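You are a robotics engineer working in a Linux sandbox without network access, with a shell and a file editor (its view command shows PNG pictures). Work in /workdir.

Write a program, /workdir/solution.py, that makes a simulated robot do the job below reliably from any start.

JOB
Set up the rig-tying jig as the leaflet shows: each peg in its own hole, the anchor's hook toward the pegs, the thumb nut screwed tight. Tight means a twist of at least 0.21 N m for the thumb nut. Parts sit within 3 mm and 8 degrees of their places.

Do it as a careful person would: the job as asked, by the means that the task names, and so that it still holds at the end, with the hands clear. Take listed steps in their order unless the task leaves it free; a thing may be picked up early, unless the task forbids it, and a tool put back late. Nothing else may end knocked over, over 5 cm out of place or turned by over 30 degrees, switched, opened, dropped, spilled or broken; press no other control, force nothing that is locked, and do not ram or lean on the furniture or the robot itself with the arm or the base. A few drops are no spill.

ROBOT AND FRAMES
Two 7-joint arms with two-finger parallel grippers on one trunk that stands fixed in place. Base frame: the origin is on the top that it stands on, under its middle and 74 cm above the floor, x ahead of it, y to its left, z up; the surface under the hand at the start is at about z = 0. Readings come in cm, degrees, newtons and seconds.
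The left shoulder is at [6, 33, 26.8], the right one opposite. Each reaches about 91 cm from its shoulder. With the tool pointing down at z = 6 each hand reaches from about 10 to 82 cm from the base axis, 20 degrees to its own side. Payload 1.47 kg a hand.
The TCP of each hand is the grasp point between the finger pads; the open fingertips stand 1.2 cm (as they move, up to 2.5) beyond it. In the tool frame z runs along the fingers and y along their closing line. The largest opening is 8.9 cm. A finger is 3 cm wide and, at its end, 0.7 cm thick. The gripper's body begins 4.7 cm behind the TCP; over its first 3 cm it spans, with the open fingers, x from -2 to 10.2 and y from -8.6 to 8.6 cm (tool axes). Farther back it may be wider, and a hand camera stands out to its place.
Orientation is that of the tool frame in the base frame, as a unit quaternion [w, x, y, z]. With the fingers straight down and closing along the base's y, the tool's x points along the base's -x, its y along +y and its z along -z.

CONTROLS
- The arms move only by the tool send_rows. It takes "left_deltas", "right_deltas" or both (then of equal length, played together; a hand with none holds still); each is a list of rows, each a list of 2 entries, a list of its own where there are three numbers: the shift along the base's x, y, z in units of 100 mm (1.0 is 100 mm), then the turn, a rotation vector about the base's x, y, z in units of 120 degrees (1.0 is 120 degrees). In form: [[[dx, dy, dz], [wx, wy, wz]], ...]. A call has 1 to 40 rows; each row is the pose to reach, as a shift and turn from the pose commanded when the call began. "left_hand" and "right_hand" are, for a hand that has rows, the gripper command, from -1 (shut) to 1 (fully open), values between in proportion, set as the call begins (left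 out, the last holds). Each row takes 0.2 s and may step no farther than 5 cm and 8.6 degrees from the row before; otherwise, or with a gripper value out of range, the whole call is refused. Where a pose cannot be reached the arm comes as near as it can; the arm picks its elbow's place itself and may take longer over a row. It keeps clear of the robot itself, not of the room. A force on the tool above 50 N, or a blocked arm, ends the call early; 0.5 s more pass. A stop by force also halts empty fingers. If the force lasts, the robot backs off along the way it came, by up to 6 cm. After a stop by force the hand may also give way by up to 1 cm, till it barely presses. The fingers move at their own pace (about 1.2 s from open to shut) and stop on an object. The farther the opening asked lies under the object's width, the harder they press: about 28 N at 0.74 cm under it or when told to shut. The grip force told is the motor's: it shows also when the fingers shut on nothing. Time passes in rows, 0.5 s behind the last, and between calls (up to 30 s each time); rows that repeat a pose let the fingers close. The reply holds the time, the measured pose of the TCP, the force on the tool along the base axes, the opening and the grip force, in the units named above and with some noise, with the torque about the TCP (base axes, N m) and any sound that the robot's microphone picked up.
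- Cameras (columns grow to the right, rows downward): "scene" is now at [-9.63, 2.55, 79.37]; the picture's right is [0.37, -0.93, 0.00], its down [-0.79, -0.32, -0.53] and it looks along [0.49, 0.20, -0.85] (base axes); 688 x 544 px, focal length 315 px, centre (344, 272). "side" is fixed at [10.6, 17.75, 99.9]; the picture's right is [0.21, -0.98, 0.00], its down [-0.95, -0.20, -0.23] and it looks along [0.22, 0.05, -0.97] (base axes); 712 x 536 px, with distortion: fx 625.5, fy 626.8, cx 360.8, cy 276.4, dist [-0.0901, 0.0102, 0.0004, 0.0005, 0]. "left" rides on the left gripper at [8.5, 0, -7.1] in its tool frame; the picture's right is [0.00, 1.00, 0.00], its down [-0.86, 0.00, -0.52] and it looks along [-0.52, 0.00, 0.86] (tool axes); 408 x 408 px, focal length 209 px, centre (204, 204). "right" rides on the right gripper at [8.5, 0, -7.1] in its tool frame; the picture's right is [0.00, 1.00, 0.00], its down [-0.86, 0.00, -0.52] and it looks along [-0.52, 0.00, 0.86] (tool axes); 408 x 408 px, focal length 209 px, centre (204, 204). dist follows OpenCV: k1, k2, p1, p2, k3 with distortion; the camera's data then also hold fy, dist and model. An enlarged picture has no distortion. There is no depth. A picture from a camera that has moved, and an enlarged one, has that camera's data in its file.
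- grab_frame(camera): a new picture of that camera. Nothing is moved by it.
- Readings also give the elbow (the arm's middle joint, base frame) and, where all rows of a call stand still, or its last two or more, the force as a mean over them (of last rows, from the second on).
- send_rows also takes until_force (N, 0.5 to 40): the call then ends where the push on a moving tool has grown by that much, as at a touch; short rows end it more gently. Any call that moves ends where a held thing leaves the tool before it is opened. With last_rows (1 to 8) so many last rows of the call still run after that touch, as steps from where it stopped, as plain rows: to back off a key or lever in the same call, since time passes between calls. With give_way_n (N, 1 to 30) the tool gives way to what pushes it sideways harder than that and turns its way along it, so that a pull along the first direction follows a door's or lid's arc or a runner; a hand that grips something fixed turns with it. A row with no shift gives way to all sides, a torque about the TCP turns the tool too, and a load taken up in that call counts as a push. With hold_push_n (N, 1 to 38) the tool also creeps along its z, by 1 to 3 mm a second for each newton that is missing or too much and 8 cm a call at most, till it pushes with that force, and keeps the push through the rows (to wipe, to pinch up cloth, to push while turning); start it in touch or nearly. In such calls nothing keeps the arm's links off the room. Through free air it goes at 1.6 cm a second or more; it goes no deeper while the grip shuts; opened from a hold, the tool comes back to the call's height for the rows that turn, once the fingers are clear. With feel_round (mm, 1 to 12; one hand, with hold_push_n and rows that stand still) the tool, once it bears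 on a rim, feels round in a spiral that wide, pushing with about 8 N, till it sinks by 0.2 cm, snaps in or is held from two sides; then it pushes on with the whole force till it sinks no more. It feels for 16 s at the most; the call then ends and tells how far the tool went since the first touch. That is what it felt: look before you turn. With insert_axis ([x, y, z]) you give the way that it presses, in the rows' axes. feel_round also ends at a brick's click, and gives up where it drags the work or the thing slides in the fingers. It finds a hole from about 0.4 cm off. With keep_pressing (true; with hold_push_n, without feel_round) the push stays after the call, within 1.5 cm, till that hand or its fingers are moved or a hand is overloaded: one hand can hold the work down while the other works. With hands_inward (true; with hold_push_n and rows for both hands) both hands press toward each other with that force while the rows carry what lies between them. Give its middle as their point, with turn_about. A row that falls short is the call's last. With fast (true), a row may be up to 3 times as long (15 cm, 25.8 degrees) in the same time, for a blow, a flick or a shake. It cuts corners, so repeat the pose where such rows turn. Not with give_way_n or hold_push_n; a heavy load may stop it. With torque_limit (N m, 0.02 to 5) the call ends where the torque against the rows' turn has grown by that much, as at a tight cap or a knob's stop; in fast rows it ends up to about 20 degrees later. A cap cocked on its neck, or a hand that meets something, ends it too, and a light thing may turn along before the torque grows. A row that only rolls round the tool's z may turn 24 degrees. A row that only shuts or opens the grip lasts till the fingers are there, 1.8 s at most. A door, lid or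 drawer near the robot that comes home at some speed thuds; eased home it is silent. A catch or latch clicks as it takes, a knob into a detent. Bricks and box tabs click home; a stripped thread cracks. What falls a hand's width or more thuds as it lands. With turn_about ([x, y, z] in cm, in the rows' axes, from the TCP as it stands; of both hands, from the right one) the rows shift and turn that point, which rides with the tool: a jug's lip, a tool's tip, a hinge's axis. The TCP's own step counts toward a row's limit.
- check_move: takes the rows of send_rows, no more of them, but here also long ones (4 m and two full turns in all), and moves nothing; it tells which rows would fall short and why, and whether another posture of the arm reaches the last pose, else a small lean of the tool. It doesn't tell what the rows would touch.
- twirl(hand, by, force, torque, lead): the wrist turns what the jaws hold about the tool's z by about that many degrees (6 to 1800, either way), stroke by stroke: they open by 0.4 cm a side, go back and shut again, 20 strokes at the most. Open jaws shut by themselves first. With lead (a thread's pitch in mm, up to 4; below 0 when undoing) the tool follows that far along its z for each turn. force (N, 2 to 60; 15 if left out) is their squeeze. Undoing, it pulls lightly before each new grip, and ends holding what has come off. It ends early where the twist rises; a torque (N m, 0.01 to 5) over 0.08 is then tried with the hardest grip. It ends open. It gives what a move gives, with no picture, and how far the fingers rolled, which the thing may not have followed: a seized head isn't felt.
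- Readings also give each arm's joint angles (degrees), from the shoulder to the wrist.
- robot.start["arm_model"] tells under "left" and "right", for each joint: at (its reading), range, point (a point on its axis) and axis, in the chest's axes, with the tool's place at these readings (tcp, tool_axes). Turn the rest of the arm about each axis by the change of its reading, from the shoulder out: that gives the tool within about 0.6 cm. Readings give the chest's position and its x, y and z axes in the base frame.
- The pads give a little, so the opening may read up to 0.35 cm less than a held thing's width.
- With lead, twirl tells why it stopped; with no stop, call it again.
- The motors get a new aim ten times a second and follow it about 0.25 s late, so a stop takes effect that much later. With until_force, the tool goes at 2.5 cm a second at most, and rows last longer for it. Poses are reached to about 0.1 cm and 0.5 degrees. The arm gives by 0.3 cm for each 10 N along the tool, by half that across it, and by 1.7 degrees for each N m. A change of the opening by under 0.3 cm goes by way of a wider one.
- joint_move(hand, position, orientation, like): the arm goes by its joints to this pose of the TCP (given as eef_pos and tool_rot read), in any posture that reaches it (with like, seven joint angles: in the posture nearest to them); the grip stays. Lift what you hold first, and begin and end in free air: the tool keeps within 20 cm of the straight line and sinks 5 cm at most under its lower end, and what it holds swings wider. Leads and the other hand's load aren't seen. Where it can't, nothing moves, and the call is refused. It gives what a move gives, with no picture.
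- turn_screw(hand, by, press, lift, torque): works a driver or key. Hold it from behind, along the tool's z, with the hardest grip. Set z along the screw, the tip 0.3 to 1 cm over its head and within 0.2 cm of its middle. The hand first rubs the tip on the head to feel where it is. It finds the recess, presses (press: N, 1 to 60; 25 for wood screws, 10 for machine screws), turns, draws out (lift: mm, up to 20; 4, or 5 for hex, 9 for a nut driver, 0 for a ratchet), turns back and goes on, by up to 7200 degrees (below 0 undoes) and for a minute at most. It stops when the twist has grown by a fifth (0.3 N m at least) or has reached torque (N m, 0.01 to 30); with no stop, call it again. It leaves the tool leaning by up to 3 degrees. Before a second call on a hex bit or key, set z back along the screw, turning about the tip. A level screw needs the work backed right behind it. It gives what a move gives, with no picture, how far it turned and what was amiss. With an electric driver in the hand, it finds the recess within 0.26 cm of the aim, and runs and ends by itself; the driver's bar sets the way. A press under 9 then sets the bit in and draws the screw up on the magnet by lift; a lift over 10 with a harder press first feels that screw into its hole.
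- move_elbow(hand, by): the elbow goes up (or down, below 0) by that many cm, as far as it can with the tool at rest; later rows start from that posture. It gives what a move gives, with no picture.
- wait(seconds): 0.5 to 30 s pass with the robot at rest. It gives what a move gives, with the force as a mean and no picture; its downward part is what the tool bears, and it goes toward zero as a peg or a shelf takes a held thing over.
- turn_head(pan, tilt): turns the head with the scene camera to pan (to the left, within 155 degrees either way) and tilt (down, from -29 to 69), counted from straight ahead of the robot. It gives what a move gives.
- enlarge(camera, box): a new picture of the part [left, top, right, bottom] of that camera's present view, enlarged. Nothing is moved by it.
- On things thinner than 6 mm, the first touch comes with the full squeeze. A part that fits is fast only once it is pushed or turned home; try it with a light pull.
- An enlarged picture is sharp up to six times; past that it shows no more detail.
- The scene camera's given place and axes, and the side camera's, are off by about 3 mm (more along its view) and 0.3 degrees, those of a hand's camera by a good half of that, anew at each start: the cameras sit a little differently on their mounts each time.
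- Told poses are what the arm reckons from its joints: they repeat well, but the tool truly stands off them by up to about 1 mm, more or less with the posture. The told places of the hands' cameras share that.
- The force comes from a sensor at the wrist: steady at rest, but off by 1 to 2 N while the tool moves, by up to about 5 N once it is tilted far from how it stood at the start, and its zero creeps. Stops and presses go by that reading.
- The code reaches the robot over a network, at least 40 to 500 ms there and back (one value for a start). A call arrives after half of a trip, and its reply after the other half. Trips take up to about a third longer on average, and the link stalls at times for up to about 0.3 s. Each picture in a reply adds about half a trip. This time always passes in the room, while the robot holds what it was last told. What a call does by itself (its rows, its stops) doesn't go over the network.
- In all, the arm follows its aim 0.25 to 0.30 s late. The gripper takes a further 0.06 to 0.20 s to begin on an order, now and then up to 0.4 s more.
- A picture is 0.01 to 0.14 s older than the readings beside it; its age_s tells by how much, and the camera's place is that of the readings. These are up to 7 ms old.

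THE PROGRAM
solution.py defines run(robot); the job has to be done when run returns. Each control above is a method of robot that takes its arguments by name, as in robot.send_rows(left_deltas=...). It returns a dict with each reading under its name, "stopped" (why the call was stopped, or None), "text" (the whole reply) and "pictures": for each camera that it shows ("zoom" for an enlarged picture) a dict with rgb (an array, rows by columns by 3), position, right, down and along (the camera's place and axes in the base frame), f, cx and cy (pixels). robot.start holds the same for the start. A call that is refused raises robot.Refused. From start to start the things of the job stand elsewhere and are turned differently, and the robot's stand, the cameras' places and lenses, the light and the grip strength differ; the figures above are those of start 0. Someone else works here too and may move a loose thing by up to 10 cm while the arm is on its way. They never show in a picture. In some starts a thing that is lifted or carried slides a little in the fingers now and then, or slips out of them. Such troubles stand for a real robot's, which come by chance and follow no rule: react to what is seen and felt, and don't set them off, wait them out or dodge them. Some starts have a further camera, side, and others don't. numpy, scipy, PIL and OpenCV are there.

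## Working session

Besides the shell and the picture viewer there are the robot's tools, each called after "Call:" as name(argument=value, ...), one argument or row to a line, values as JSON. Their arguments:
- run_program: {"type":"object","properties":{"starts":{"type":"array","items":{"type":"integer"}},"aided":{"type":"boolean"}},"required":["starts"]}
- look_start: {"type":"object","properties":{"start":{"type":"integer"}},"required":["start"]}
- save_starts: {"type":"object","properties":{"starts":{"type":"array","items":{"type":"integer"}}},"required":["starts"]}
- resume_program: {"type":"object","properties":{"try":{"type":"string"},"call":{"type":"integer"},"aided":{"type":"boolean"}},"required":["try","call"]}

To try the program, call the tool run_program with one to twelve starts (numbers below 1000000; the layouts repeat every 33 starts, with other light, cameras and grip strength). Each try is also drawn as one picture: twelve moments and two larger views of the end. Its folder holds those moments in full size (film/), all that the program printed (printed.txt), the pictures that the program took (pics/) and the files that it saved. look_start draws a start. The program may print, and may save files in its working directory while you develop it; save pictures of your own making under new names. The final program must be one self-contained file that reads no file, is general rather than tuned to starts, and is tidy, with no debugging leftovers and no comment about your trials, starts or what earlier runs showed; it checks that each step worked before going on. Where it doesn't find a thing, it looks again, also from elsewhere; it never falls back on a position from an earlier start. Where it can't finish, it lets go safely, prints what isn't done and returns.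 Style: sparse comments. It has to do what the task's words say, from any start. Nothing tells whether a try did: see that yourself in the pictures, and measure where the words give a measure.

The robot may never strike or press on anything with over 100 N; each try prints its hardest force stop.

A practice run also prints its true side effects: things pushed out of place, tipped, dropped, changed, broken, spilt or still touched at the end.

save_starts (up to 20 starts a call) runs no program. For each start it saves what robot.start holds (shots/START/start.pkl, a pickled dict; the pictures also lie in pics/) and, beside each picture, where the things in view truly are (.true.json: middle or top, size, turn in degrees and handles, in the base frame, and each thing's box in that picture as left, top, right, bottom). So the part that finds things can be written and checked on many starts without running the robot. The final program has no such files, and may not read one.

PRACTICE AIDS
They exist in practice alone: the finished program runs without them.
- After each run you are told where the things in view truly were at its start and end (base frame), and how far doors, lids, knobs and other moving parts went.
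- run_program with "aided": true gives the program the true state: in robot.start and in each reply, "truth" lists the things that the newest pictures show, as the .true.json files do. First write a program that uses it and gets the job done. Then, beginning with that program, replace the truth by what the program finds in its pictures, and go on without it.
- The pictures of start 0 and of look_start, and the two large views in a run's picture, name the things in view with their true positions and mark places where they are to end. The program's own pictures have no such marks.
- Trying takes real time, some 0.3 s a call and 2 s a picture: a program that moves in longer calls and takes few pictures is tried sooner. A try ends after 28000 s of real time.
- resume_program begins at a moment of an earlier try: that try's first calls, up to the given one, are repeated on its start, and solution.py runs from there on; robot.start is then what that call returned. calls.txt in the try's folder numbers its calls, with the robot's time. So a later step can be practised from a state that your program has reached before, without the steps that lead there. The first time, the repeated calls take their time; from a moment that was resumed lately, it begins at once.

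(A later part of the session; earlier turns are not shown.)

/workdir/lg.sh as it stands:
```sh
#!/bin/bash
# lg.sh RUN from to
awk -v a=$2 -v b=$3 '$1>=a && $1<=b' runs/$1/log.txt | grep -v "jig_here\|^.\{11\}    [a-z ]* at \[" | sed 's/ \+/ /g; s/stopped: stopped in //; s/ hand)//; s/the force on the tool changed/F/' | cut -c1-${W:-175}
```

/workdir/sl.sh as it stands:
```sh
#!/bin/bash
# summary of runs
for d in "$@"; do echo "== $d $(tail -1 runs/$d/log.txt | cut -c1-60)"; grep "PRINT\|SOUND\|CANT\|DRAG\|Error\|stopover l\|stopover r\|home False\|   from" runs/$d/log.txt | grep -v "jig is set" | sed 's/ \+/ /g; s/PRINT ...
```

Call:
run_program(
  starts=[2,9,13,17,8,12,14,16,7,10,15,18],
  aided=true,
)

```text
start 2: the program ran to its end; ended at 1124 s after 556 calls; force stops 0; side effects: none; picture: runs/014_start2/film.png
truly, at the start (base frame, cm): red peg middle [17.5, 49.3, 0.7], turned 179.0 degrees; blue peg middle [47.9, 46.0, 3.5], turned -55.0 degrees; yellow peg middle [16.9, 38.6, 0.7], turned -104.0 degrees; blue peg middle [36.2, 57.7, 2.3], turned -107.0 degrees; red peg middle [15.7, 16.9, 2.3], turned 19.0 degrees; hook anchor middle [43.3, 34.2, 3.4], turned -136.0 degrees; line guide middle [16.8, 54.7, 0.8], turned -159.0 degrees; felt pad middle [24.7, -0.5, 2.3], turned -90.0 degrees; leader spool middle [18.1, 24.4, 2.0], turned 83.0 degrees; brake disc middle [42.2, 16.0, 2.2], turned -90.0 degrees; thumb nut middle [48.0, 3.3, 2.0], turned 158.0 degrees; red boot sock middle [17.7, 74.4, 0.5], its own corners (two of the hem, then the upper outer ends) [[35.8, 70.0, 0.8], [18.4, 82.8, 0.3], [-1.6, 72.8, 0.3], [2.0, 66.5, 1.2]], the middle of its top edge [20.5, 73.3, 0.6], 100% lying open; red boot sock middle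 [17.7, 68.1, 0.3], its own corners (two of the hem, then the upper outer ends) [[35.8, 63.7, 0.6], [18.3, 76.5, 0.1], [-1.7, 66.6, 0.2], [2.0, 60.0, 0.6]], the middle of its top edge [20.5, 66.9, 0.2], 100% lying open; jig base middle [30.2, 23.0, 4.2], turned -90.0 degrees; jig kit board middle [35.2, 23.0, 1.3], turned -90.0 degrees; jig leaflet middle [62.7, 21.7, 13.3], turned -91.0 degrees
truly, at the end (base frame, cm): red peg middle [33.0, 17.0, 4.2], turned 127.0 degrees; blue peg middle [27.4, 31.4, 4.2], turned -104.0 degrees; yellow peg middle [33.0, 24.2, 4.2], turned -53.0 degrees; blue peg middle [27.3, 20.6, 4.2], turned 138.0 degrees; red peg middle [33.0, 34.9, 4.2], turned -13.0 degrees; hook anchor middle [30.2, 38.1, 4.1], turned -90.0 degrees; line guide middle [30.2, 13.4, 4.5], turned -90.0 degrees; felt pad middle [30.2, 8.4, 3.3], turned -29.0 degrees; leader spool middle [30.2, 8.4, 4.6], turned 138.0 degrees; brake disc middle [30.2, 8.4, 5.8], turned -52.0 degrees; thumb nut middle [30.2, 8.4, 6.7], turned 173.0 degrees; red boot sock middle [17.7, 74.4, 0.5], its own corners (two of the hem, then the upper outer ends) [[35.8, 70.0, 0.8], [18.4, 82.8, 0.3], [-1.6, 72.8, 0.3], [2.0, 66.5, 1.2]], the middle of its top edge [20.5, 73.3, 0.6], 100% lying open; red boot sock middle [17.7, 68.1, 0.3], its own corners (two of the hem, then the upper outer ends) [[35.8, 63.7, 0.6], [18.3, 76.5, 0.1], [-1.7, 66.6, 0.2], [2.0, 60.0, 0.6]], the middle of its top edge [20.5, 66.9, 0.2], 100% lying open; green peg middle [29.7, 52.0, 3.6], turned -90.0 degrees
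Trying again: the yellow peg slipped out of the fingers.
Trying again: the blue peg can't be put there as it is held.
Trying again: the blue peg slipped out of the fingers.
The jig is set up.

start 9: the program ran to its end; ended at 890 s after 430 calls; force stops 0; side effects: none; picture: runs/014_start9/film.png
truly, at the start (base frame, cm): red peg middle [21.4, 24.0, 3.5], turned 93.0 degrees; blue peg middle [49.3, 26.6, 3.5], turned -42.0 degrees; yellow peg middle [41.6, 23.3, 3.5], turned -79.0 degrees; blue peg middle [44.3, 36.2, 3.5], turned 123.0 degrees; red peg middle [20.7, 10.7, 3.5], turned -58.0 degrees; hook anchor middle [18.3, 39.2, 2.2], turned -65.0 degrees; line guide middle [41.7, -15.6, 3.8], turned 65.0 degrees; felt pad middle [24.7, -20.5, 2.3], turned -90.0 degrees; leader spool middle [16.4, -24.8, 1.1], turned 66.0 degrees; brake disc middle [42.2, -4.0, 2.2], turned -90.0 degrees; thumb nut middle [15.0, -1.9, 0.8], turned 25.0 degrees; green peg middle [29.7, 32.0, 3.6], turned -90.0 degrees; jig kit board middle [35.2, 3.0, 1.3], turned -90.0 degrees; jig base middle [30.2, 3.0, 4.2], turned -90.0 degrees; jig leaflet middle [62.7, 3.0, 13.3], turned -90.0 degrees; yellow reel cloth middle [62.4, 33.5, 1.4], its own corners [[54.8, 42.9, 0.1], [53.9, 26.5, 0.1], [68.3, 25.3, 0.1], [69.6, 43.9, 0.1]], 37% lying open
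truly, at the end (base frame, cm): red peg middle [33.0, -3.0, 4.2], turned 73.0 degrees; blue peg middle [27.4, 11.4, 4.2], turned 76.0 degrees; yellow peg middle [33.0, 4.2, 4.2], turned -100.0 degrees; blue peg middle [27.3, 0.6, 4.2], turned 30.0 degrees; red peg middle [33.0, 15.0, 4.2], turned -106.0 degrees; hook anchor middle [30.2, 18.1, 4.1], turned -90.0 degrees; line guide middle [30.1, -6.6, 4.5], turned 90.0 degrees; felt pad middle [30.1, -11.6, 3.3], turned -74.0 degrees; leader spool middle [30.2, -11.5, 4.6], turned 126.0 degrees; brake disc middle [30.1, -11.6, 5.8], turned -158.0 degrees; thumb nut middle [30.2, -11.6, 6.7], turned -8.0 degrees; red boot sock middle [17.7, 54.4, 0.5], its own corners (two of the hem, then the upper outer ends) [[35.7, 50.1, 0.8], [18.3, 62.8, 0.3], [-1.6, 52.8, 0.3], [2.0, 46.5, 1.2]], the middle of its top edge [20.5, 53.3, 0.6], 100% lying open; red boot sock middle [17.7, 48.1, 0.3], its own corners (two of the hem, then the upper outer ends) [[35.8, 43.8, 0.6], [18.3, 56.5, 0.1], [-1.8, 46.6, 0.2], [2.0, 40.0, 0.6]], the middle of its top edge [20.5, 47.0, 0.2], 100% lying open
The jig is set up.

start 13: the program ran to its end; ended at 1530 s after 660 calls; force stops 0; side effects: none; picture: runs/014_start13/film.png
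truly, at the start (base frame, cm): red peg middle [47.6, 9.4, 3.5], turned -18.0 degrees; blue peg middle [43.5, 25.1, 3.5], turned 136.0 degrees; yellow peg middle [47.0, 20.6, 3.5], turned -153.0 degrees; blue peg middle [16.7, 29.6, 0.7], turned -52.0 degrees; red peg middle [38.9, 31.4, 3.5], turned -13.0 degrees; hook anchor middle [20.0, 23.5, 3.4], turned 23.0 degrees; line guide middle [20.2, 8.9, 3.8], turned -87.0 degrees; felt pad middle [24.7, -20.5, 2.3], turned -90.0 degrees; leader spool middle [38.6, -24.5, 2.3], turned 17.0 degrees; brake disc middle [42.2, -4.0, 2.2], turned -90.0 degrees; thumb nut middle [17.6, -11.1, 1.4], turned 97.0 degrees; jig leaflet middle [62.5, 2.4, 13.3], turned -90.0 degrees; green peg middle [29.7, 32.0, 3.6], turned -90.0 degrees; jig base middle [30.2, 3.0, 4.2], turned -90.0 degrees; jig kit board middle [35.2, 3.0, 1.3], turned -90.0 degrees
truly, at the end (base frame, cm): red peg middle [33.0, 15.0, 4.2], turned 58.0 degrees; blue peg middle [27.4, 11.4, 4.2], turned 150.0 degrees; yellow peg middle [33.0, 4.2, 4.2], turned -169.0 degrees; blue peg middle [16.5, 29.8, 0.7], turned -52.0 degrees; red peg middle [38.9, 31.4, 3.5], turned -13.0 degrees; hook anchor middle [30.2, 18.2, 4.1], turned -90.0 degrees; line guide middle [30.2, -6.6, 4.5], turned -90.0 degrees; felt pad middle [24.7, -20.5, 2.3], turned -90.0 degrees; leader spool middle [38.6, -24.5, 2.3], turned 17.0 degrees; brake disc middle [42.2, -4.0, 2.2], turned -90.0 degrees; thumb nut middle [17.6, -11.1, 1.4], turned 97.0 degrees; red boot sock middle [17.7, 54.4, 0.5], its own corners (two of the hem, then the upper outer ends) [[35.7, 50.1, 0.8], [18.3, 62.8, 0.3], [-1.6, 52.8, 0.3], [2.0, 46.5, 1.2]], the middle of its top edge [20.5, 53.3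, 0.6], 100% lying open; red boot sock middle [17.7, 48.1, 0.3], its own corners (two of the hem, then the upper outer ends) [[35.8, 43.8, 0.6], [18.3, 56.5, 0.1], [-1.8, 46.6, 0.2], [2.0, 40.0, 0.6]], the middle of its top edge [20.5, 47.0, 0.2], 100% lying open
Trying again: the blue peg can't be taken where it lies.
Trying again: the blue peg can't be taken where it lies.
Stopped because the blue peg could not be fitted. Not done: blue peg, red peg, felt pad, spool, brake disc, thumb nut.

start 17: the program ran to its end; ended at 604 s after 227 calls; force stops 0; side effects: none; picture: runs/014_start17/film.png
truly, at the start (base frame, cm): red peg middle [17.4, 31.8, 2.3], turned 162.0 degrees; blue peg middle [24.1, 23.0, 1.9], turned -66.0 degrees; yellow peg middle [45.8, 7.9, 3.5], turned -100.0 degrees; blue peg middle [16.0, 4.0, 2.3], turned 166.0 degrees; red peg middle [19.5, 38.0, 2.3], turned 101.0 degrees; hook anchor middle [16.8, 12.0, 2.2], turned -2.0 degrees; line guide middle [39.9, 26.1, 3.8], turned 165.0 degrees; felt pad middle [24.7, -20.5, 2.3], turned -90.0 degrees; leader spool middle [36.9, -28.2, 2.3], turned 39.0 degrees; brake disc middle [42.2, -4.0, 2.2], turned -90.0 degrees; thumb nut middle [17.8, -8.4, 1.0], turned 163.0 degrees; green bait towel middle [51.9, 53.0, 1.6], its own corners [[40.9, 44.4, 1.2], [62.0, 45.2, 0.3], [59.9, 63.2, 0.6], [43.4, 59.9, 3.9]], 37% lying open; jig leaflet middle [62.7, 3.0, 13.3], turned -90.0 degrees; yellow reel cloth middle [62.4, 33.4, 1.4], its own corners [[54.8, 42.9, 0.1], [53.9, 26.5, 0.1], [68.3, 25.3, 0.1], [69.6, 43.9, 0.1]], 37% lying open; green peg middle [29.7, 32.0, 3.6], turned -90.0 degrees; jig base middle [30.2, 3.0, 4.2], turned -90.0 degrees
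truly, at the end (base frame, cm): red peg middle [33.0, 15.0, 4.2], turned 157.0 degrees; blue peg middle [24.0, 23.0, 1.9], turned -67.0 degrees; yellow peg middle [45.8, 7.9, 3.5], turned -100.0 degrees; blue peg middle [16.0, 4.0, 2.3], turned 166.0 degrees; red peg middle [19.5, 38.0, 2.3], turned 101.0 degrees; hook anchor middle [30.2, 18.1, 4.1], turned -89.0 degrees; line guide middle [30.2, -6.6, 4.5], turned 90.0 degrees; felt pad middle [24.7, -20.5, 2.3], turned -90.0 degrees; leader spool middle [36.9, -28.2, 2.3], turned 39.0 degrees; brake disc middle [42.2, -4.0, 2.2], turned -90.0 degrees; thumb nut middle [17.8, -8.4, 1.0], turned 163.0 degrees; red boot sock middle [17.7, 54.4, 0.5], its own corners (two of the hem, then the upper outer ends) [[35.8, 50.0, 0.8], [18.4, 62.8, 0.3], [-1.6, 52.8, 0.3], [2.0, 46.5, 1.2]], the middle of its top edge [20.5, 53.3, 0.6], 100% lying open; red boot sock middle [17.7, 48.1, 0.3], its own corners (two of the hem, then the upper outer ends) [[35.8, 43.7, 0.6], [18.3, 56.5, 0.1], [-1.7, 46.6, 0.2], [2.0, 40.0, 0.6]], the middle of its top edge [20.5, 46.9, 0.2], 100% lying open
Stopped because the blue peg could not be fitted. Not done: blue peg, yellow peg, blue peg, red peg, felt pad, spool, brake disc, thumb nut.

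start 8: the program ran to its end; ended at 787 s after 370 calls; force stops 0; side effects: none; picture: runs/014_start8/film.png
truly, at the start (base frame, cm): red peg middle [15.6, 21.1, 2.3], turned 58.0 degrees; blue peg middle [32.3, 36.7, 3.5], turned -36.0 degrees; yellow peg middle [47.4, 18.5, 3.5], turned -38.0 degrees; blue peg middle [47.4, 24.8, 3.5], turned -145.0 degrees; red peg middle [45.7, 21.7, 3.5], turned -32.0 degrees; hook anchor middle [37.0, 40.7, 1.0], turned 40.0 degrees; line guide middle [41.8, 13.3, 3.8], turned -105.0 degrees; felt pad middle [24.7, -20.5, 2.3], turned -90.0 degrees; leader spool middle [30.7, -29.6, 2.3], turned -40.0 degrees; brake disc middle [42.2, -4.0, 2.2], turned -90.0 degrees; thumb nut middle [42.9, -18.9, 2.0], turned 60.0 degrees; green peg middle [29.7, 32.0, 3.6], turned -90.0 degrees; jig leaflet middle [62.7, 3.1, 13.3], turned -90.0 degrees; jig kit board middle [35.2, 3.0, 1.3], turned -90.0 degrees; jig base middle [30.2, 3.0, 4.2], turned -90.0 degrees; yellow reel cloth middle [62.4, 33.5, 1.4], its own corners [[54.8, 42.9, 0.1], [53.9, 26.5, 0.1], [68.3, 25.3, 0.1], [69.6, 43.9, 0.1]], 37% lying open
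truly, at the end (base frame, cm): red peg middle [33.1, -2.9, 4.2], turned -25.0 degrees; blue peg middle [27.4, 0.7, 4.2], turned -168.0 degrees; yellow peg middle [33.1, 4.3, 4.2], turned -55.0 degrees; blue peg middle [27.5, 11.4, 4.2], turned -147.0 degrees; red peg middle [33.0, 15.1, 4.2], turned 11.0 degrees; hook anchor middle [30.2, 18.2, 4.1], turned -89.0 degrees; line guide middle [30.2, -6.5, 4.5], turned -90.0 degrees; felt pad middle [30.2, -11.5, 3.3], turned -91.0 degrees; leader spool middle [30.2, -11.5, 4.6], turned -26.0 degrees; brake disc middle [30.3, -11.5, 5.8], turned -103.0 degrees; thumb nut middle [30.2, -11.5, 6.7], turned 24.0 degrees; red boot sock middle [17.7, 54.4, 0.5], its own corners (two of the hem, then the upper outer ends) [[35.7, 50.1, 0.7], [18.3, 62.8, 0.3], [-1.6, 52.8, 0.3], [2.0, 46.5, 1.2]], the middle of its top edge [20.5, 53.3, 0.6], 100% lying open; red boot sock middle [17.7, 48.1, 0.3], its own corners (two of the hem, then the upper outer ends) [[35.8, 43.8, 0.6], [18.3, 56.5, 0.1], [-1.8, 46.6, 0.2], [2.0, 40.0, 0.6]], the middle of its top edge [20.5, 47.0, 0.2], 100% lying open
Trying again: the anchor is not where it was.
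The jig is set up.

start 12: the program ran to its end; ended at 753 s after 348 calls; force stops 0; side effects: none; picture: runs/014_start12/film.png
truly, at the start (base frame, cm): red peg middle [43.3, 28.1, 3.5], turned 98.0 degrees; blue peg middle [44.8, 4.8, 3.5], turned -67.0 degrees; yellow peg middle [39.5, 6.4, 3.5], turned 162.0 degrees; blue peg middle [40.3, 26.5, 3.5], turned -71.0 degrees; red peg middle [17.0, -4.4, 2.3], turned -113.0 degrees; hook anchor middle [22.0, 40.4, 1.0], turned 176.0 degrees; line guide middle [20.1, 25.7, 3.8], turned 128.0 degrees; felt pad middle [24.7, -20.5, 2.3], turned -90.0 degrees; leader spool middle [42.6, -24.2, 2.3], turned 135.0 degrees; brake disc middle [42.2, -4.0, 2.2], turned -90.0 degrees; thumb nut middle [47.8, 19.7, 2.0], turned -121.0 degrees; jig leaflet middle [62.7, 3.0, 13.3], turned -90.0 degrees; jig base middle [30.2, 3.0, 4.2], turned -90.0 degrees; jig kit board middle [35.2, 3.0, 1.3], turned -90.0 degrees; green peg middle [29.7, 32.0, 3.6], turned -90.0 degrees; yellow reel cloth middle [62.4, 33.4, 1.4], its own corners [[54.8, 42.9, 0.1], [53.9, 26.5, 0.1], [68.3, 25.3, 0.1], [69.6, 43.9, 0.1]], 37% lying open
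truly, at the end (base frame, cm): red peg middle [33.0, 15.0, 4.2], turned 37.0 degrees; blue peg middle [27.4, 11.4, 4.2], turned -69.0 degrees; yellow peg middle [33.0, 4.1, 4.2], turned 133.0 degrees; blue peg middle [27.4, 0.5, 4.2], turned -104.0 degrees; red peg middle [33.0, -3.1, 4.2], turned -158.0 degrees; hook anchor middle [30.2, 18.1, 4.1], turned -89.0 degrees; line guide middle [30.2, -6.6, 4.5], turned 90.0 degrees; felt pad middle [30.2, -11.6, 3.3], turned -74.0 degrees; leader spool middle [30.2, -11.6, 4.6], turned 118.0 degrees; brake disc middle [30.2, -11.6, 5.8], turned -105.0 degrees; thumb nut middle [30.1, -11.6, 6.7], turned 169.0 degrees; red boot sock middle [17.8, 54.4, 0.4], its own corners (two of the hem, then the upper outer ends) [[35.8, 50.0, 0.7], [18.4, 62.8, 0.3], [-1.6, 52.8, 0.3], [2.0, 46.5, 1.2]], the middle of its top edge [20.5, 53.3, 0.6], 100% lying open; red boot sock middle [17.7, 48.1, 0.3], its own corners (two of the hem, then the upper outer ends) [[35.8, 43.7, 0.5], [18.3, 56.5, 0.1], [-1.7, 46.6, 0.2], [2.0, 40.0, 0.6]], the middle of its top edge [20.5, 46.9, 0.2], 100% lying open
The jig is set up.

start 14: the program ran to its end; ended at 932 s after 417 calls; force stops 0; side effects: none; picture: runs/014_start14/film.png
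truly, at the start (base frame, cm): red peg middle [16.8, 55.8, 2.3], turned -95.0 degrees; blue peg middle [46.8, 49.0, 3.5], turned -118.0 degrees; yellow peg middle [17.7, 30.1, 2.3], turned 91.0 degrees; blue peg middle [19.8, 36.7, 3.5], turned -121.0 degrees; red peg middle [15.0, 43.5, 2.3], turned 125.0 degrees; hook anchor middle [48.7, 44.9, 3.4], turned 2.0 degrees; line guide middle [27.6, 56.9, 3.8], turned -145.0 degrees; felt pad middle [24.7, -0.5, 2.3], turned -90.0 degrees; leader spool middle [17.1, -0.9, 1.8], turned 26.0 degrees; brake disc middle [42.2, 16.0, 2.2], turned -90.0 degrees; thumb nut middle [46.8, -0.7, 2.0], turned 90.0 degrees; jig base middle [30.2, 23.0, 4.2], turned -90.0 degrees; jig kit board middle [35.2, 23.0, 1.3], turned -90.0 degrees; red boot sock middle [17.7, 74.4, 0.5], its own corners (two of the hem, then the upper outer ends) [[35.7, 70.1, 0.8], [18.3, 82.8, 0.3], [-1.7, 72.8, 0.3], [2.0, 66.5, 1.2]], the middle of its top edge [20.5, 73.3, 0.6], 100% lying open; red boot sock middle [17.7, 68.1, 0.3], its own corners (two of the hem, then the upper outer ends) [[35.8, 63.8, 0.6], [18.3, 76.5, 0.1], [-1.8, 66.6, 0.2], [2.0, 60.0, 0.6]], the middle of its top edge [20.5, 67.0, 0.2], 100% lying open; jig leaflet middle [62.7, 23.0, 13.3], turned -90.0 degrees
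truly, at the end (base frame, cm): red peg middle [33.0, 17.0, 4.2], turned -113.0 degrees; blue peg middle [27.3, 20.6, 4.2], turned -168.0 degrees; yellow peg middle [33.0, 24.2, 4.2], turned 72.0 degrees; blue peg middle [27.4, 31.4, 4.2], turned -94.0 degrees; red peg middle [33.0, 35.0, 4.2], turned 159.0 degrees; hook anchor middle [30.2, 38.2, 4.1], turned -90.0 degrees; line guide middle [30.2, 13.4, 4.5], turned 90.0 degrees; felt pad middle [30.2, 8.3, 3.3], turned -15.0 degrees; leader spool middle [30.3, 8.3, 4.6], turned 82.0 degrees; brake disc middle [30.2, 8.4, 5.8], turned -131.0 degrees; thumb nut middle [30.2, 8.4, 6.7], turned 64.0 degrees; red boot sock middle [17.7, 74.4, 0.5], its own corners (two of the hem, then the upper outer ends) [[35.7, 70.1, 0.8], [18.3, 82.8, 0.3], [-1.7, 72.8, 0.3], [2.0, 66.5, 1.2]], the middle of its top edge [20.5, 73.3, 0.6], 100% lying open; red boot sock middle [17.7, 68.1, 0.3], its own corners (two of the hem, then the upper outer ends) [[35.8, 63.8, 0.6], [18.3, 76.5, 0.1], [-1.8, 66.6, 0.2], [2.0, 60.0, 0.6]], the middle of its top edge [20.5, 67.0, 0.2], 100% lying open; green peg middle [29.7, 52.0, 3.6], turned -90.0 degrees
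Trying again: the blue peg can't be put there as it is held.
The jig is set up.

start 16: the program ran to its end; ended at 729 s after 346 calls; force stops 0; side effects: none; picture: runs/014_start16/film.png
truly, at the start (base frame, cm): red peg middle [13.3, 11.8, 2.3], turned -124.0 degrees; blue peg middle [10.2, 22.0, 0.7], turned 67.0 degrees; yellow peg middle [39.4, 34.7, 3.5], turned 5.0 degrees; blue peg middle [42.9, 20.0, 3.5], turned 83.0 degrees; red peg middle [14.7, 21.6, 3.5], turned -88.0 degrees; hook anchor middle [15.7, 16.9, 3.4], turned -121.0 degrees; line guide middle [24.2, 38.1, 2.6], turned -121.0 degrees; felt pad middle [19.7, -20.5, 2.3], turned -90.0 degrees; leader spool middle [42.5, -20.9, 2.3], turned -92.0 degrees; brake disc middle [37.2, -4.0, 2.2], turned -90.0 degrees; thumb nut middle [12.2, -17.6, 0.8], turned 40.0 degrees; jig leaflet middle [58.4, 1.6, 13.3], turned -91.0 degrees; jig base middle [25.2, 3.0, 4.2], turned -90.0 degrees; jig kit board middle [30.2, 3.0, 1.3], turned -90.0 degrees; green bait towel middle [46.9, 53.0, 1.6], its own corners [[35.9, 44.5, 1.2], [57.0, 45.3, 0.3], [54.9, 63.2, 0.6], [38.4, 59.9, 3.9]], 37% lying open; yellow reel cloth middle [57.4, 33.5, 1.4], its own corners [[49.8, 42.9, 0.1], [48.9, 26.5, 0.1], [63.3, 25.3, 0.1], [64.6, 43.9, 0.1]], 37% lying open
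truly, at the end (base frame, cm): red peg middle [28.0, -2.9, 4.2], turned -155.0 degrees; blue peg middle [22.4, 11.5, 4.2], turned -163.0 degrees; yellow peg middle [28.0, 4.2, 4.2], turned -2.0 degrees; blue peg middle [22.4, 0.7, 4.2], turned 53.0 degrees; red peg middle [28.0, 15.1, 4.2], turned -110.0 degrees; hook anchor middle [25.2, 18.2, 4.1], turned -90.0 degrees; line guide middle [25.1, -6.5, 4.5], turned -90.0 degrees; felt pad middle [25.2, -11.6, 3.3], turned -91.0 degrees; leader spool middle [25.2, -11.5, 4.6], turned -108.0 degrees; brake disc middle [25.2, -11.5, 5.8], turned -103.0 degrees; thumb nut middle [25.2, -11.5, 6.7], turned 50.0 degrees; red boot sock middle [12.7, 54.4, 0.5], its own corners (two of the hem, then the upper outer ends) [[30.7, 50.1, 0.8], [13.3, 62.8, 0.3], [-6.6, 52.8, 0.3], [-3.0, 46.5, 1.2]], the middle of its top edge [15.5, 53.3, 0.6], 100% lying open; red boot sock middle [12.7, 48.1, 0.3], its own corners (two of the hem, then the upper outer ends) [[30.8, 43.8, 0.6], [13.3, 56.5, 0.1], [-6.8, 46.6, 0.2], [-3.0, 40.0, 0.6]], the middle of its top edge [15.5, 47.0, 0.2], 100% lying open
The jig is set up.

start 7: the program ran to its end; ended at 1988 s after 919 calls; force stops 0; side effects: none; picture: runs/014_start7/film.png
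truly, at the start (base frame, cm): red peg middle [14.2, 12.3, 2.3], turned 92.0 degrees; blue peg middle [43.6, 46.5, 3.5], turned -98.0 degrees; yellow peg middle [19.3, 34.4, 3.5], turned 99.0 degrees; blue peg middle [21.4, 28.6, 3.5], turned 42.0 degrees; red peg middle [20.1, 12.3, 3.5], turned 64.0 degrees; line guide middle [48.1, 28.7, 3.8], turned -156.0 degrees; felt pad middle [24.7, -10.5, 2.3], turned -90.0 degrees; leader spool middle [15.8, -9.4, 1.1], turned -166.0 degrees; brake disc middle [42.2, 6.0, 2.2], turned -90.0 degrees; thumb nut middle [31.9, -19.4, 2.0], turned 37.0 degrees; jig leaflet middle [62.7, 13.0, 13.3], turned -90.0 degrees; green peg middle [29.7, 42.0, 3.6], turned -90.0 degrees; yellow reel cloth middle [62.4, 43.4, 1.4], its own corners [[54.8, 52.9, 0.1], [53.9, 36.5, 0.1], [68.3, 35.3, 0.1], [69.6, 53.9, 0.1]], 37% lying open; jig base middle [30.2, 13.0, 4.2], turned -90.0 degrees; jig kit board middle [35.2, 13.0, 1.3], turned -90.0 degrees; green bait towel middle [51.9, 63.0, 1.6], its own corners [[40.9, 54.4, 1.2], [62.0, 55.2, 0.3], [59.9, 73.2, 0.6], [43.4, 69.9, 3.9]], 37% lying open
truly, at the end (base frame, cm): red peg middle [14.2, 12.3, 2.3], turned 92.0 degrees; blue peg middle [43.6, 46.5, 3.5], turned -98.0 degrees; yellow peg middle [19.3, 34.4, 3.5], turned 99.0 degrees; blue peg middle [21.4, 28.6, 3.5], turned 42.0 degrees; red peg middle [20.1, 12.3, 3.5], turned 64.0 degrees; hook anchor middle [30.2, 28.2, 4.1], turned -90.0 degrees; line guide middle [52.7, 3.4, 2.7], turned 173.0 degrees; felt pad middle [24.7, -10.5, 2.3], turned -90.0 degrees; leader spool middle [15.8, -9.4, 1.1], turned -166.0 degrees; brake disc middle [42.2, 6.0, 2.2], turned -90.0 degrees; thumb nut middle [31.9, -19.4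, 2.0], turned 36.0 degrees; red boot sock middle [17.7, 64.4, 0.5], its own corners (two of the hem, then the upper outer ends) [[35.8, 60.0, 0.8], [18.4, 72.8, 0.3], [-1.6, 62.8, 0.3], [2.0, 56.5, 1.2]], the middle of its top edge [20.5, 63.3, 0.6], 100% lying open; red boot sock middle [17.7, 58.1, 0.3], its own corners (two of the hem, then the upper outer ends) [[35.8, 53.7, 0.6], [18.3, 66.5, 0.1], [-1.7, 56.6, 0.2], [2.0, 50.0, 0.6]], the middle of its top edge [20.5, 56.9, 0.2], 100% lying open
Trying again: the anchor is not where it was.
Trying again: the anchor is not where it was.
Trying again: the guide can't be put there as it is held.
Trying again: the guide is not where it was.
Trying again: the guide was not found.
Trying again: the guide was not found.
Trying again: the guide was not found.
Trying again: the guide was not found.
Trying again: the guide is not where it was.
Trying again: the guide is not where it was.
Trying again: the guide is not where it was.
Trying again: the guide was not found.
Trying again: the guide was not found.
Trying again: the guide is not where it was.
Stopped because the guide could not be fitted. Not done: guide, red peg, blue peg, yellow peg, blue peg, red peg, felt pad, spool, brake disc, thumb nut.

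start 10: the program ran to its end; ended at 635 s after 310 calls; force stops 0; side effects: none; picture: runs/014_start10/film.png
truly, at the start (base frame, cm): red peg middle [14.4, 20.5, 2.3], turned 54.0 degrees; blue peg middle [17.1, 18.3, 0.7], turned 62.0 degrees; yellow peg middle [41.6, 28.3, 3.5], turned -109.0 degrees; blue peg middle [39.6, 16.4, 3.5], turned 24.0 degrees; red peg middle [21.9, 7.7, 3.5], turned 73.0 degrees; hook anchor middle [49.1, 2.6, 3.4], turned -6.0 degrees; line guide middle [39.0, -20.9, 3.8], turned 143.0 degrees; felt pad middle [24.7, -20.5, 2.3], turned -90.0 degrees; leader spool middle [15.5, -19.5, 1.1], turned 82.0 degrees; brake disc middle [42.2, -4.0, 2.2], turned -90.0 degrees; thumb nut middle [44.3, -9.4, 2.0], turned -56.0 degrees; green peg middle [29.7, 32.0, 3.6], turned -90.0 degrees; jig kit board middle [35.2, 3.0, 1.3], turned -90.0 degrees; jig leaflet middle [62.7, 3.0, 13.3], turned -90.0 degrees; jig base middle [30.2, 3.0, 4.2], turned -90.0 degrees; yellow reel cloth middle [62.4, 33.5, 1.4], its own corners [[54.8, 42.9, 0.1], [53.9, 26.5, 0.1], [68.3, 25.3, 0.1], [69.6, 43.9, 0.1]], 37% lying open
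truly, at the end (base frame, cm): red peg middle [14.4, 20.5, 2.3], turned 54.0 degrees; blue peg middle [17.1, 18.3, 0.7], turned 62.0 degrees; yellow peg middle [41.6, 28.3, 3.5], turned -109.0 degrees; blue peg middle [39.6, 16.4, 3.5], turned 24.0 degrees; red peg middle [21.9, 7.7, 3.5], turned 73.0 degrees; hook anchor middle [30.2, 19.4, 4.1], turned 90.0 degrees; line guide middle [39.0, -20.9, 3.8], turned 143.0 degrees; felt pad middle [24.7, -20.5, 2.3], turned -90.0 degrees; leader spool middle [15.5, -19.5, 1.1], turned 82.0 degrees; brake disc middle [42.2, -4.0, 2.2], turned -90.0 degrees; thumb nut middle [44.3, -9.4, 2.0], turned -56.0 degrees; red boot sock middle [17.7, 54.4, 0.5], its own corners (two of the hem, then the upper outer ends) [[35.7, 50.1, 0.8], [18.3, 62.8, 0.3], [-1.6, 52.8, 0.3], [2.0, 46.5, 1.2]], the middle of its top edge [20.5, 53.3, 0.6], 100% lying open; red boot sock middle [17.7, 48.1, 0.3], its own corners (two of the hem, then the upper outer ends) [[35.8, 43.8, 0.6], [18.3, 56.5, 0.1], [-1.8, 46.6, 0.2], [2.0, 40.0, 0.6]], the middle of its top edge [20.5, 47.0, 0.2], 100% lying open
Trying again: the anchor does not sit in the fingers as it should.
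Trying again: no grip on the anchor held up at a close look.
Trying again: no grip on the anchor held up at a close look.
Trying again: no grip on the anchor held up at a close look.
Trying again: the anchor is not where it was.
Trying again: the anchor is not where it was.
Trying again: the anchor is not where it was.
Trying again: the anchor is not where it was.
Trying again: the anchor is not where it was.
Trying again: the anchor is not where it was.
Trying again: the anchor is not where it was.
Stopped because the anchor could not be fitted. Not done: anchor, guide, red peg, blue peg, yellow peg, blue peg, red peg, felt pad, spool, brake disc, thumb nut.

start 15: the program ran to its end; ended at 801 s after 293 calls; force stops 0; side effects: none; picture: runs/014_start15/film.png
truly, at the start (base frame, cm): red peg middle [15.9, 26.3, 2.3], turned 63.0 degrees; blue peg middle [20.8, 26.7, 3.5], turned -99.0 degrees; yellow peg middle [15.3, 21.9, 2.3], turned -23.0 degrees; blue peg middle [23.6, 27.8, 1.9], turned 130.0 degrees; red peg middle [46.8, 16.3, 3.5], turned -78.0 degrees; hook anchor middle [19.8, 40.6, 3.4], turned -31.0 degrees; line guide middle [44.1, -8.1, 3.8], turned -22.0 degrees; felt pad middle [24.7, -15.5, 2.3], turned -90.0 degrees; leader spool middle [28.0, -26.6, 2.1], turned -15.0 degrees; brake disc middle [42.2, 1.0, 2.2], turned -90.0 degrees; thumb nut middle [49.6, 5.1, 2.0], turned 149.0 degrees; jig leaflet middle [62.9, 6.1, 13.3], turned -90.0 degrees; red boot sock middle [17.7, 59.4, 0.5], its own corners (two of the hem, then the upper outer ends) [[35.7, 55.1, 0.8], [18.3, 67.8, 0.3], [-1.6, 57.8, 0.3], [2.0, 51.5, 1.2]], the middle of its top edge [20.5, 58.3, 0.6], 100% lying open; red boot sock middle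 [17.7, 53.1, 0.3], its own corners (two of the hem, then the upper outer ends) [[35.8, 48.8, 0.6], [18.3, 61.5, 0.1], [-1.8, 51.6, 0.2], [2.0, 45.0, 0.6]], the middle of its top edge [20.5, 52.0, 0.2], 100% lying open; jig base middle [30.2, 8.0, 4.2], turned -90.0 degrees; jig kit board middle [35.2, 8.0, 1.3], turned -90.0 degrees
truly, at the end (base frame, cm): red peg middle [15.9, 26.3, 2.3], turned 63.0 degrees; blue peg middle [27.4, 16.4, 4.2], turned -111.0 degrees; yellow peg middle [33.0, 9.2, 4.2], turned -83.0 degrees; blue peg middle [23.4, 27.4, 1.9], turned 122.0 degrees; red peg middle [32.9, 20.0, 4.2], turned -124.0 degrees; hook anchor middle [30.2, 23.2, 4.1], turned -90.0 degrees; line guide middle [30.2, -1.6, 4.5], turned 90.0 degrees; felt pad middle [24.7, -15.5, 2.3], turned -90.0 degrees; leader spool middle [28.0, -26.6, 2.1], turned -14.0 degrees; brake disc middle [42.2, 1.0, 2.2], turned -90.0 degrees; thumb nut middle [49.6, 5.1, 2.0], turned 149.0 degrees; red boot sock middle [17.7, 59.4, 0.5], its own corners (two of the hem, then the upper outer ends) [[35.7, 55.1, 0.8], [18.3, 67.8, 0.3], [-1.6, 57.8, 0.3], [2.0, 51.5, 1.2]], the middle of its top edge [20.5, 58.3, 0.6], 100% lying open; red boot sock middle [17.7, 53.1, 0.3], its own corners (two of the hem, then the upper outer ends) [[35.8, 48.8, 0.6], [18.3, 61.5, 0.1], [-1.8, 51.6, 0.2], [2.0, 45.0, 0.6]], the middle of its top edge [20.5, 52.0, 0.2], 100% lying open
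Trying again: the blue peg can't be taken where it lies.
Stopped because the blue peg could not be fitted. Not done: blue peg, red peg, felt pad, spool, brake disc, thumb nut.

start 18: the program ran to its end; ended at 796 s after 367 calls; force stops 0; side effects: none; picture: runs/014_start18/film.png
truly, at the start (base frame, cm): red peg middle [41.3, 5.8, 3.5], turned 179.0 degrees; blue peg middle [42.6, 39.3, 0.7], turned -180.0 degrees; yellow peg middle [19.4, 33.8, 3.5], turned 142.0 degrees; blue peg middle [47.3, 2.9, 3.5], turned 89.0 degrees; red peg middle [50.6, 20.2, 3.5], turned 125.0 degrees; hook anchor middle [19.8, 21.7, 3.4], turned 162.0 degrees; line guide middle [22.2, 10.6, 3.8], turned 73.0 degrees; felt pad middle [24.7, -20.5, 2.3], turned -90.0 degrees; leader spool middle [37.8, -22.5, 2.3], turned -70.0 degrees; brake disc middle [42.2, -4.0, 2.2], turned -90.0 degrees; thumb nut middle [30.4, -30.5, 2.0], turned 39.0 degrees; green peg middle [29.7, 32.0, 3.6], turned -90.0 degrees; jig base middle [30.2, 3.0, 4.2], turned -90.0 degrees; jig kit board middle [35.2, 3.0, 1.3], turned -90.0 degrees; jig leaflet middle [62.7, 3.0, 13.3], turned -90.0 degrees
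truly, at the end (base frame, cm): red peg middle [33.0, 15.0, 4.2], turned 133.0 degrees; blue peg middle [27.3, 0.6, 4.2], turned 109.0 degrees; yellow peg middle [32.9, 4.2, 4.2], turned -147.0 degrees; blue peg middle [27.4, 11.4, 4.2], turned 106.0 degrees; red peg middle [32.9, -3.0, 4.2], turned 59.0 degrees; hook anchor middle [30.1, 18.1, 4.1], turned -90.0 degrees; line guide middle [30.2, -6.7, 4.5], turned 90.0 degrees; felt pad middle [30.1, -11.6, 3.3], turned -82.0 degrees; leader spool middle [30.1, -11.5, 4.6], turned -71.0 degrees; brake disc middle [30.1, -11.6, 5.8], turned -76.0 degrees; thumb nut middle [30.1, -11.6, 6.7], turned 31.0 degrees; red boot sock middle [17.7, 54.4, 0.5], its own corners (two of the hem, then the upper outer ends) [[35.7, 50.1, 0.8], [18.3, 62.8, 0.3], [-1.6, 52.8, 0.3], [2.0, 46.5, 1.2]], the middle of its top edge [20.5, 53.3, 0.6], 100% lying open; red boot sock middle [17.7, 48.1, 0.3], its own corners (two of the hem, then the upper outer ends) [[35.8, 43.8, 0.6], [18.3, 56.5, 0.1], [-1.8, 46.6, 0.2], [2.0, 40.0, 0.6]], the middle of its top edge [20.5, 47.0, 0.2], 100% lying open
Trying again: the blue peg does not sit in the fingers as it should.
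Trying again: a part slipped out of the fingers.
The jig is set up.
```

```bash
cd /workdir && ./lg.sh 014_start10 30 135 | head -50
```

```text
 38 72 cal right [ 0.01 -0.01 -0.36] [-0.04 0.01 0. ] jig [30.06 3.02 -0. ] -90.22
 42 80 FILL anchor 0
 48 80 spot 12.2s #1 eye [-9.16 0. 79.04] missing []
 48 80 plan 1s anchor right cost 1.9 tilt 0 -> 0 w 2.0/3.6 aside 0.00 gc 0.0 gap 8.8 tcp [48.31 2.67 5.74] z1
 52 103 refresh anchor at [49.01 2.64 3.34] tilt 0 yaw -7 ERR [-0.09 0.04 -0.06] (tilt 0 yaw -6.0) sc 10.8 e 0.81 p 0.62 #2
 57 113 closed anchor moved [-0. -0.01 0. ] [ 0.1 -0.4 0.4] at [49.01 2.64 3.35] tilt 1 yaw -7 ERR [-0.09 0.04 -0.05] (tilt 0 yaw -7.0) sc 8.0 e 0.67 p 0.69 #3
 59 115 in_hand anchor moved [-0.01 0.04 -0.22] [-0. 0. 0.] at [49.01 2.65 12.22] tilt 1 yaw -7 ERR [0.01 0.05 2.12] (tilt 18 yaw -7.0) sc 1.9 e 0.40 p 0.43 #4
 59 115 PRINT Trying again: the anchor does not sit in the fingers as it should.
 61 118 in_hand anchor moved [0.04 0.01 0.79] [ 0. 0.1 -0. ] at [46.15 2.93 11.12] tilt 0 yaw -0 ERR [ 0.05 -0.07 1.12] (tilt 18 yaw 0.0) sc 2.6 e 0.44 p 0.42 #5
 63 122 TROUBLE in send_rows a part slipped out of the fingers
 65 124 FILL anchor 1
 68 128 check anchor home False lift 0.60 at [30.73 18.82 4.7 ] tilt 0 yaw -0 ERR [-16.67 15.82 2.4 ] (tilt 57 yaw 0.0) sc -1.9 e 0.23 p 0.32 #6
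 77 135 spot 11.7s #7 eye [-9.16 0. 79.04] missing []
 77 135 plan 1s anchor right cost 8.9 tilt 26 -> 45 w 3.3/4.9 aside -0.35 gc 2.8 gap 8.9 tcp [48.39 3.62 4.61] z1
 81 158 refresh anchor at [46.74 3.65 2.27] tilt 85 yaw 88 ERR [-0.66 0.65 -0.03] (tilt 57 yaw 0.0) sc 9.5 e 0.62 p 0.53 #8
 81 158 plan 1s anchor None
 81 158 plan 4s anchor stopover right cost 17.4 tilt 6 -> 0 w 3.3/4.9 aside 0.00 gc 2.7 gap 8.8 tcp [47.69 3.71 4.05] z0
 85 167 refresh anchor at [46.7 3.03 3.28] tilt 66 yaw 180 ERR [-0.7 0.03 0.98] (tilt 57 yaw 0.0) sc 13.0 e 0.76 p 0.56 #9
 85 167 plan 1s anchor right cost 4.5 tilt 21 -> 45 w 2.0/3.6 aside 0.00 gc 0.0 gap 8.9 tcp [48.42 3.01 4.36] z1
 89 173 refresh anchor at [46.71 3.07 3.12] tilt 73 yaw -168 ERR [-0.69 0.07 0.82] (tilt 57 yaw 0.0) sc 8.7 e 0.61 p 0.59 #10
 89 173 plan 2s anchor right cost 7.9 tilt 28 -> 45 w 2.0/3.6 aside -0.70 gc 1.7 gap 8.9 tcp [48.26 3.01 4.92] z1
 92 177 refresh anchor at [46.6 3.07 3.4 ] tilt 61 yaw 179 ERR [-0.8 0.07 1.1 ] (tilt 57 yaw 0.0) sc 10.6 e 0.67 p 0.65 #11
 92 177 plan 1s anchor right cost 4.0 tilt 16 -> 45 w 2.0/3.6 aside 0.35 gc 0.1 gap 8.9 tcp [48.54 3.06 4.54] z1
 95 181 refresh anchor at [46.81 2.33 2.4 ] tilt 80 yaw -92 ERR [-0.59 -0.67 0.1 ] (tilt 57 yaw 0.0) sc 10.8 e 0.66 p 0.53 #12
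 95 181 plan 1s anchor None
 95 181 plan 2s anchor stopover right cost 9.8 tilt 20 -> 60 w 3.3/4.9 aside 0.70 gc 4.4 gap 8.8 tcp [49.28 2.35 4.36] z1
 98 188 refresh anchor at [46.76 3.63 2.28] tilt 84 yaw 88 ERR [-0.64 0.63 -0.02] (tilt 57 yaw 0.0) sc 9.8 e 0.63 p 0.54 #13
 98 188 plan 1s anchor None
 98 188 plan 2s anchor stopover right cost 12.9 tilt 24 -> 60 w 3.3/4.9 aside 0.35 gc 4.2 gap 8.8 tcp [49.04 3.66 4.22] z1
 102 195 refresh anchor at [46.66 3.05 3.37] tilt 62 yaw 178 ERR [-0.74 0.05 1.07] (tilt 57 yaw 0.0) sc 10.2 e 0.65 p 0.64 #14
 102 195 plan 1s anchor right cost 4.1 tilt 17 -> 45 w 2.0/3.6 aside 0.35 gc 0.1 gap 8.9 tcp [48.63 3.04 4.47] z1
 106 200 refresh anchor at [46.77 2.33 2.41] tilt 81 yaw -92 ERR [-0.63 -0.67 0.11] (tilt 57 yaw 0.0) sc 10.9 e 0.66 p 0.53 #15
 106 200 plan 1s anchor None
 106 200 plan 3s anchor stopover right cost 10.3 tilt 21 -> 60 w 3.3/4.9 aside 0.70 gc 4.4 gap 8.8 tcp [49.27 2.37 4.34] z1
 109 208 refresh anchor at [46.77 3.62 2.28] tilt 84 yaw 88 ERR [-0.63 0.62 -0.02] (tilt 57 yaw 0.0) sc 9.5 e 0.61 p 0.54 #16
 109 208 plan 1s anchor None
 109 208 plan 2s anchor stopover right cost 13.5 tilt 24 -> 60 w 3.3/4.9 aside 0.35 gc 4.2 gap 8.8 tcp [49.06 3.67 4.19] z1
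 113 215 refresh anchor at [46.91 3.67 2.86] tilt 59 yaw 89 ERR [-0.49 0.67 0.56] (tilt 57 yaw 0.0) sc 9.9 e 0.63 p 0.55 #17
 113 215 PRINT Trying again: no grip on the anchor held up at a close look.
 113 215 FILL anchor 2
 113 215 plan 1s anchor right cost 5.5 tilt 15 -> 45 w 3.3/4.9 aside 0.00 gc 2.0 gap 8.9 tcp [48.19 3.69 4.67] z1
 117 220 refresh anchor at [46.7 3.03 2.98] tilt 78 yaw 179 ERR [-0.7 0.03 0.68] (tilt 57 yaw 0.0) sc 10.2 e 0.63 p 0.61 #18
 117 220 plan 1s anchor None
 117 220 plan 3s anchor stopover right cost 7.1 tilt 18 -> 60 w 2.0/3.6 aside 1.00 gc 2.5 gap 8.9 tcp [49.5 3.02 4.34] z1
 121 229 refresh anchor at [46.99 3.73 2.74] tilt 66 yaw 91 ERR [-0.41 0.73 0.44] (tilt 57 yaw 0.0) sc 9.7 e 0.64 p 0.53 #19
 121 229 plan 1s anchor right cost 5.8 tilt 21 -> 45 w 3.3/4.9 aside 0.00 gc 2.0 gap 8.9 tcp [48.45 3.69 4.4 ] z1
 124 233 refresh anchor at [46.77 3.64 2.29] tilt 83 yaw 89 ERR [-0.63 0.64 -0.01] (tilt 57 yaw 0.0) sc 8.0 e 0.59 p 0.53 #20
 124 233 plan 1s anchor None
 124 233 plan 2s anchor stopover right cost 12.4 tilt 23 -> 60 w 3.3/4.9 aside 0.35 gc 4.2 gap 8.8 tcp [49.03 3.7 4.25] z1
 128 240 refresh anchor at [46.69 3.05 3.36] tilt 63 yaw 177 ERR [-0.71 0.05 1.06] (tilt 57 yaw 0.0) sc 10.4 e 0.66 p 0.65 #21
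```

```bash
cd /workdir && for r in 13 17 15; do ./sl.sh 014_start$r | awk '!/   from| from /' | head -8; grep -c " from " runs/014_start$r/log.txt; done; grep " from " runs/014_start13/log.txt | sed 's/ \+/ /g' | cut -c1-190 | head -8; grep -c " from " runs/014_start*/log.txt
```

```text
== 014_start13  660  1530 END
 117 190 plan 6s blue peg stopover right cost 12.4 tilt 15 -> 15 w 1.4/3.0 aside 1.00 gc 4.1 gap 0.8 tcp [16.81 29.61 2.93] z0
 121 200 CANT SLIDE right [16.82 29.64 2.93] [76.9 50.4 -0.7 55.9 10.1 85.6 36.8] [0.96 3. ] right hand would fall short: row 2, 3, 4, 5, 6 (row 2: the arm would meet the
 121 200 plan 5s blue peg stopover right cost 12.3 tilt 15 -> 15 w 1.4/3.0 aside -1.00 gc 4.1 gap 0.8 tcp [16.82 29.64 2.93] z0
 126 214 CANT SLIDE right [16.82 29.63 2.93] [ 78.2 50.1 -2.9 56.6 11.7 85.1 -143.7] [0.83 3. ] right hand would fall short: row 2, 3, 4, 5, 6 (row 2: the arm would meet 
 126 214 plan 9s blue peg stopover left cost 14.1 tilt 45 -> 45 w 1.4/3.0 aside -1.00 gc 2.6 gap 2.7 tcp [16.25 29.19 2.95] z0
 136 241 CANT SLIDE left [16.43 29.21 2.95] [ 18.9 12.3 -38.9 148.5 -160.3 -68.1 0.4] [2.7 3. ] left hand would fall short: row 2, 3, 4, 5, 6 (row 2: the arm would meet t
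 136 241 plan 7s blue peg stopover left cost 14.5 tilt 30 -> 30 w 1.4/3.0 aside 1.00 gc 2.6 gap 1.0 tcp [15.95 28.82 3.09] z0
70
== 014_start17  227   604 END
 126 248 DRAG ('right', array([-1.84, -0.79, 0. ]), array([23.67, 22.81, 5.04]))
 135 279 DRAG ('right', array([-1.84, -0.77, 0. ]), array([24.83, 23.24, 5.3 ]))
 143 309 DRAG ('right', array([-1.83, -0.82, 0. ]), array([24.44, 23.14, 5.13]))
 151 338 DRAG ('right', array([-1.85, -0.77, 0. ]), array([24.81, 23.21, 5.27]))
 159 368 DRAG ('right', array([-1.85, -0.77, 0. ]), array([24.84, 23.2 , 5.26]))
 167 397 DRAG ('right', array([-1.85, -0.77, 0. ]), array([24.84, 23.21, 5.26]))
 175 425 DRAG ('right', array([-1.84, -0.79, 0. ]), array([23.61, 22.73, 5.04]))
0
== 014_start15  293   801 END
 132 303 DRAG None
 132 303 the blue peg can't be taken where it lies.
 193 435 DRAG ('right', array([-1.54, -1.27, 0. ]), array([23.3 , 27.58, 5.04]))
 202 470 DRAG ('right', array([-1.74, -0.99, 0. ]), array([24.43, 27.89, 5.24]))
 210 500 DRAG ('right', array([-1.74, -0.99, 0. ]), array([23.25, 27.22, 5.04]))
 218 531 DRAG ('right', array([-1.73, -1. , 0. ]), array([23.25, 27.24, 5.04]))
 226 560 DRAG ('right', array([-1.73, -1.01, 0. ]), array([23.24, 27.27, 5.04]))
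0
 121 200 CANT SLIDE right [16.82 29.64 2.93] [76.9 50.4 -0.7 55.9 10.1 85.6 36.8] [0.96 3. ] right hand would fall short: row 2, 3, 4, 5, 6 (row 2: the arm would meet the robot's body; short
 126 214 CANT SLIDE right [16.82 29.63 2.93] [ 78.2 50.1 -2.9 56.6 11.7 85.1 -143.7] [0.83 3. ] right hand would fall short: row 2, 3, 4, 5, 6 (row 2: the arm would meet the robot's body; sh
 136 241 CANT SLIDE left [16.43 29.21 2.95] [ 18.9 12.3 -38.9 148.5 -160.3 -68.1 0.4] [2.7 3. ] left hand would fall short: row 2, 3, 4, 5, 6 (row 2: the arm would meet the robot's body; sho
 141 256 CANT SLIDE left [16.12 28.96 3.14] [ 80. 41.1 -108.3 159.1 -144.1 -76.5 152.7] [1.09 3. ] left hand would fall short: row 1, 2, 3, 4, 5, 6 (row 1: the arm would meet the robot's bod
 143 266 from [ 117. 39. -134. 156. -145. -62. 64.] [23. 29. 15.] to [ 144. 29. -154. 162. -160. -58. 12.] [16. 29. 14.] gaps [4.6 2.5 1.3 0.7 0.7] open 3.01
 145 267 from [ 124. 37. -135. 155. -150. -59. 39.] [22. 30. 15.] to [ 144. 29. -154. 162. -160. -58. 12.] [16. 29. 14.] gaps [3.5 2.7 2. 1.3 0.7] open 3.01
 147 269 from [ 130. 43. -142. 154. -147. -56. 25.] [26. 30. 17.] to [ 144. 29. -154. 162. -160. -58. 12.] [16. 29. 14.] gaps [6. 4.7 3.5 2.1 0.7] open 3.01
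 150 283 from [ 67. -20. -60. 152. 102. -52. 60.] [38. 50. 17.] to [ 57. -35. -38. 161. 167. -55. 72.] [16. 29. 14.] gaps [8.9 9. 3.6 0.4 0.3] open 3.01
runs/014_start10/log.txt:2
runs/014_start12/log.txt:0
runs/014_start13/log.txt:70
runs/014_start14/log.txt:24
runs/014_start15/log.txt:0
runs/014_start16/log.txt:0
runs/014_start17/log.txt:0
runs/014_start18/log.txt:0
runs/014_start2/log.txt:45
runs/014_start7/log.txt:84
runs/014_start8/log.txt:1
runs/014_start9/log.txt:5
```

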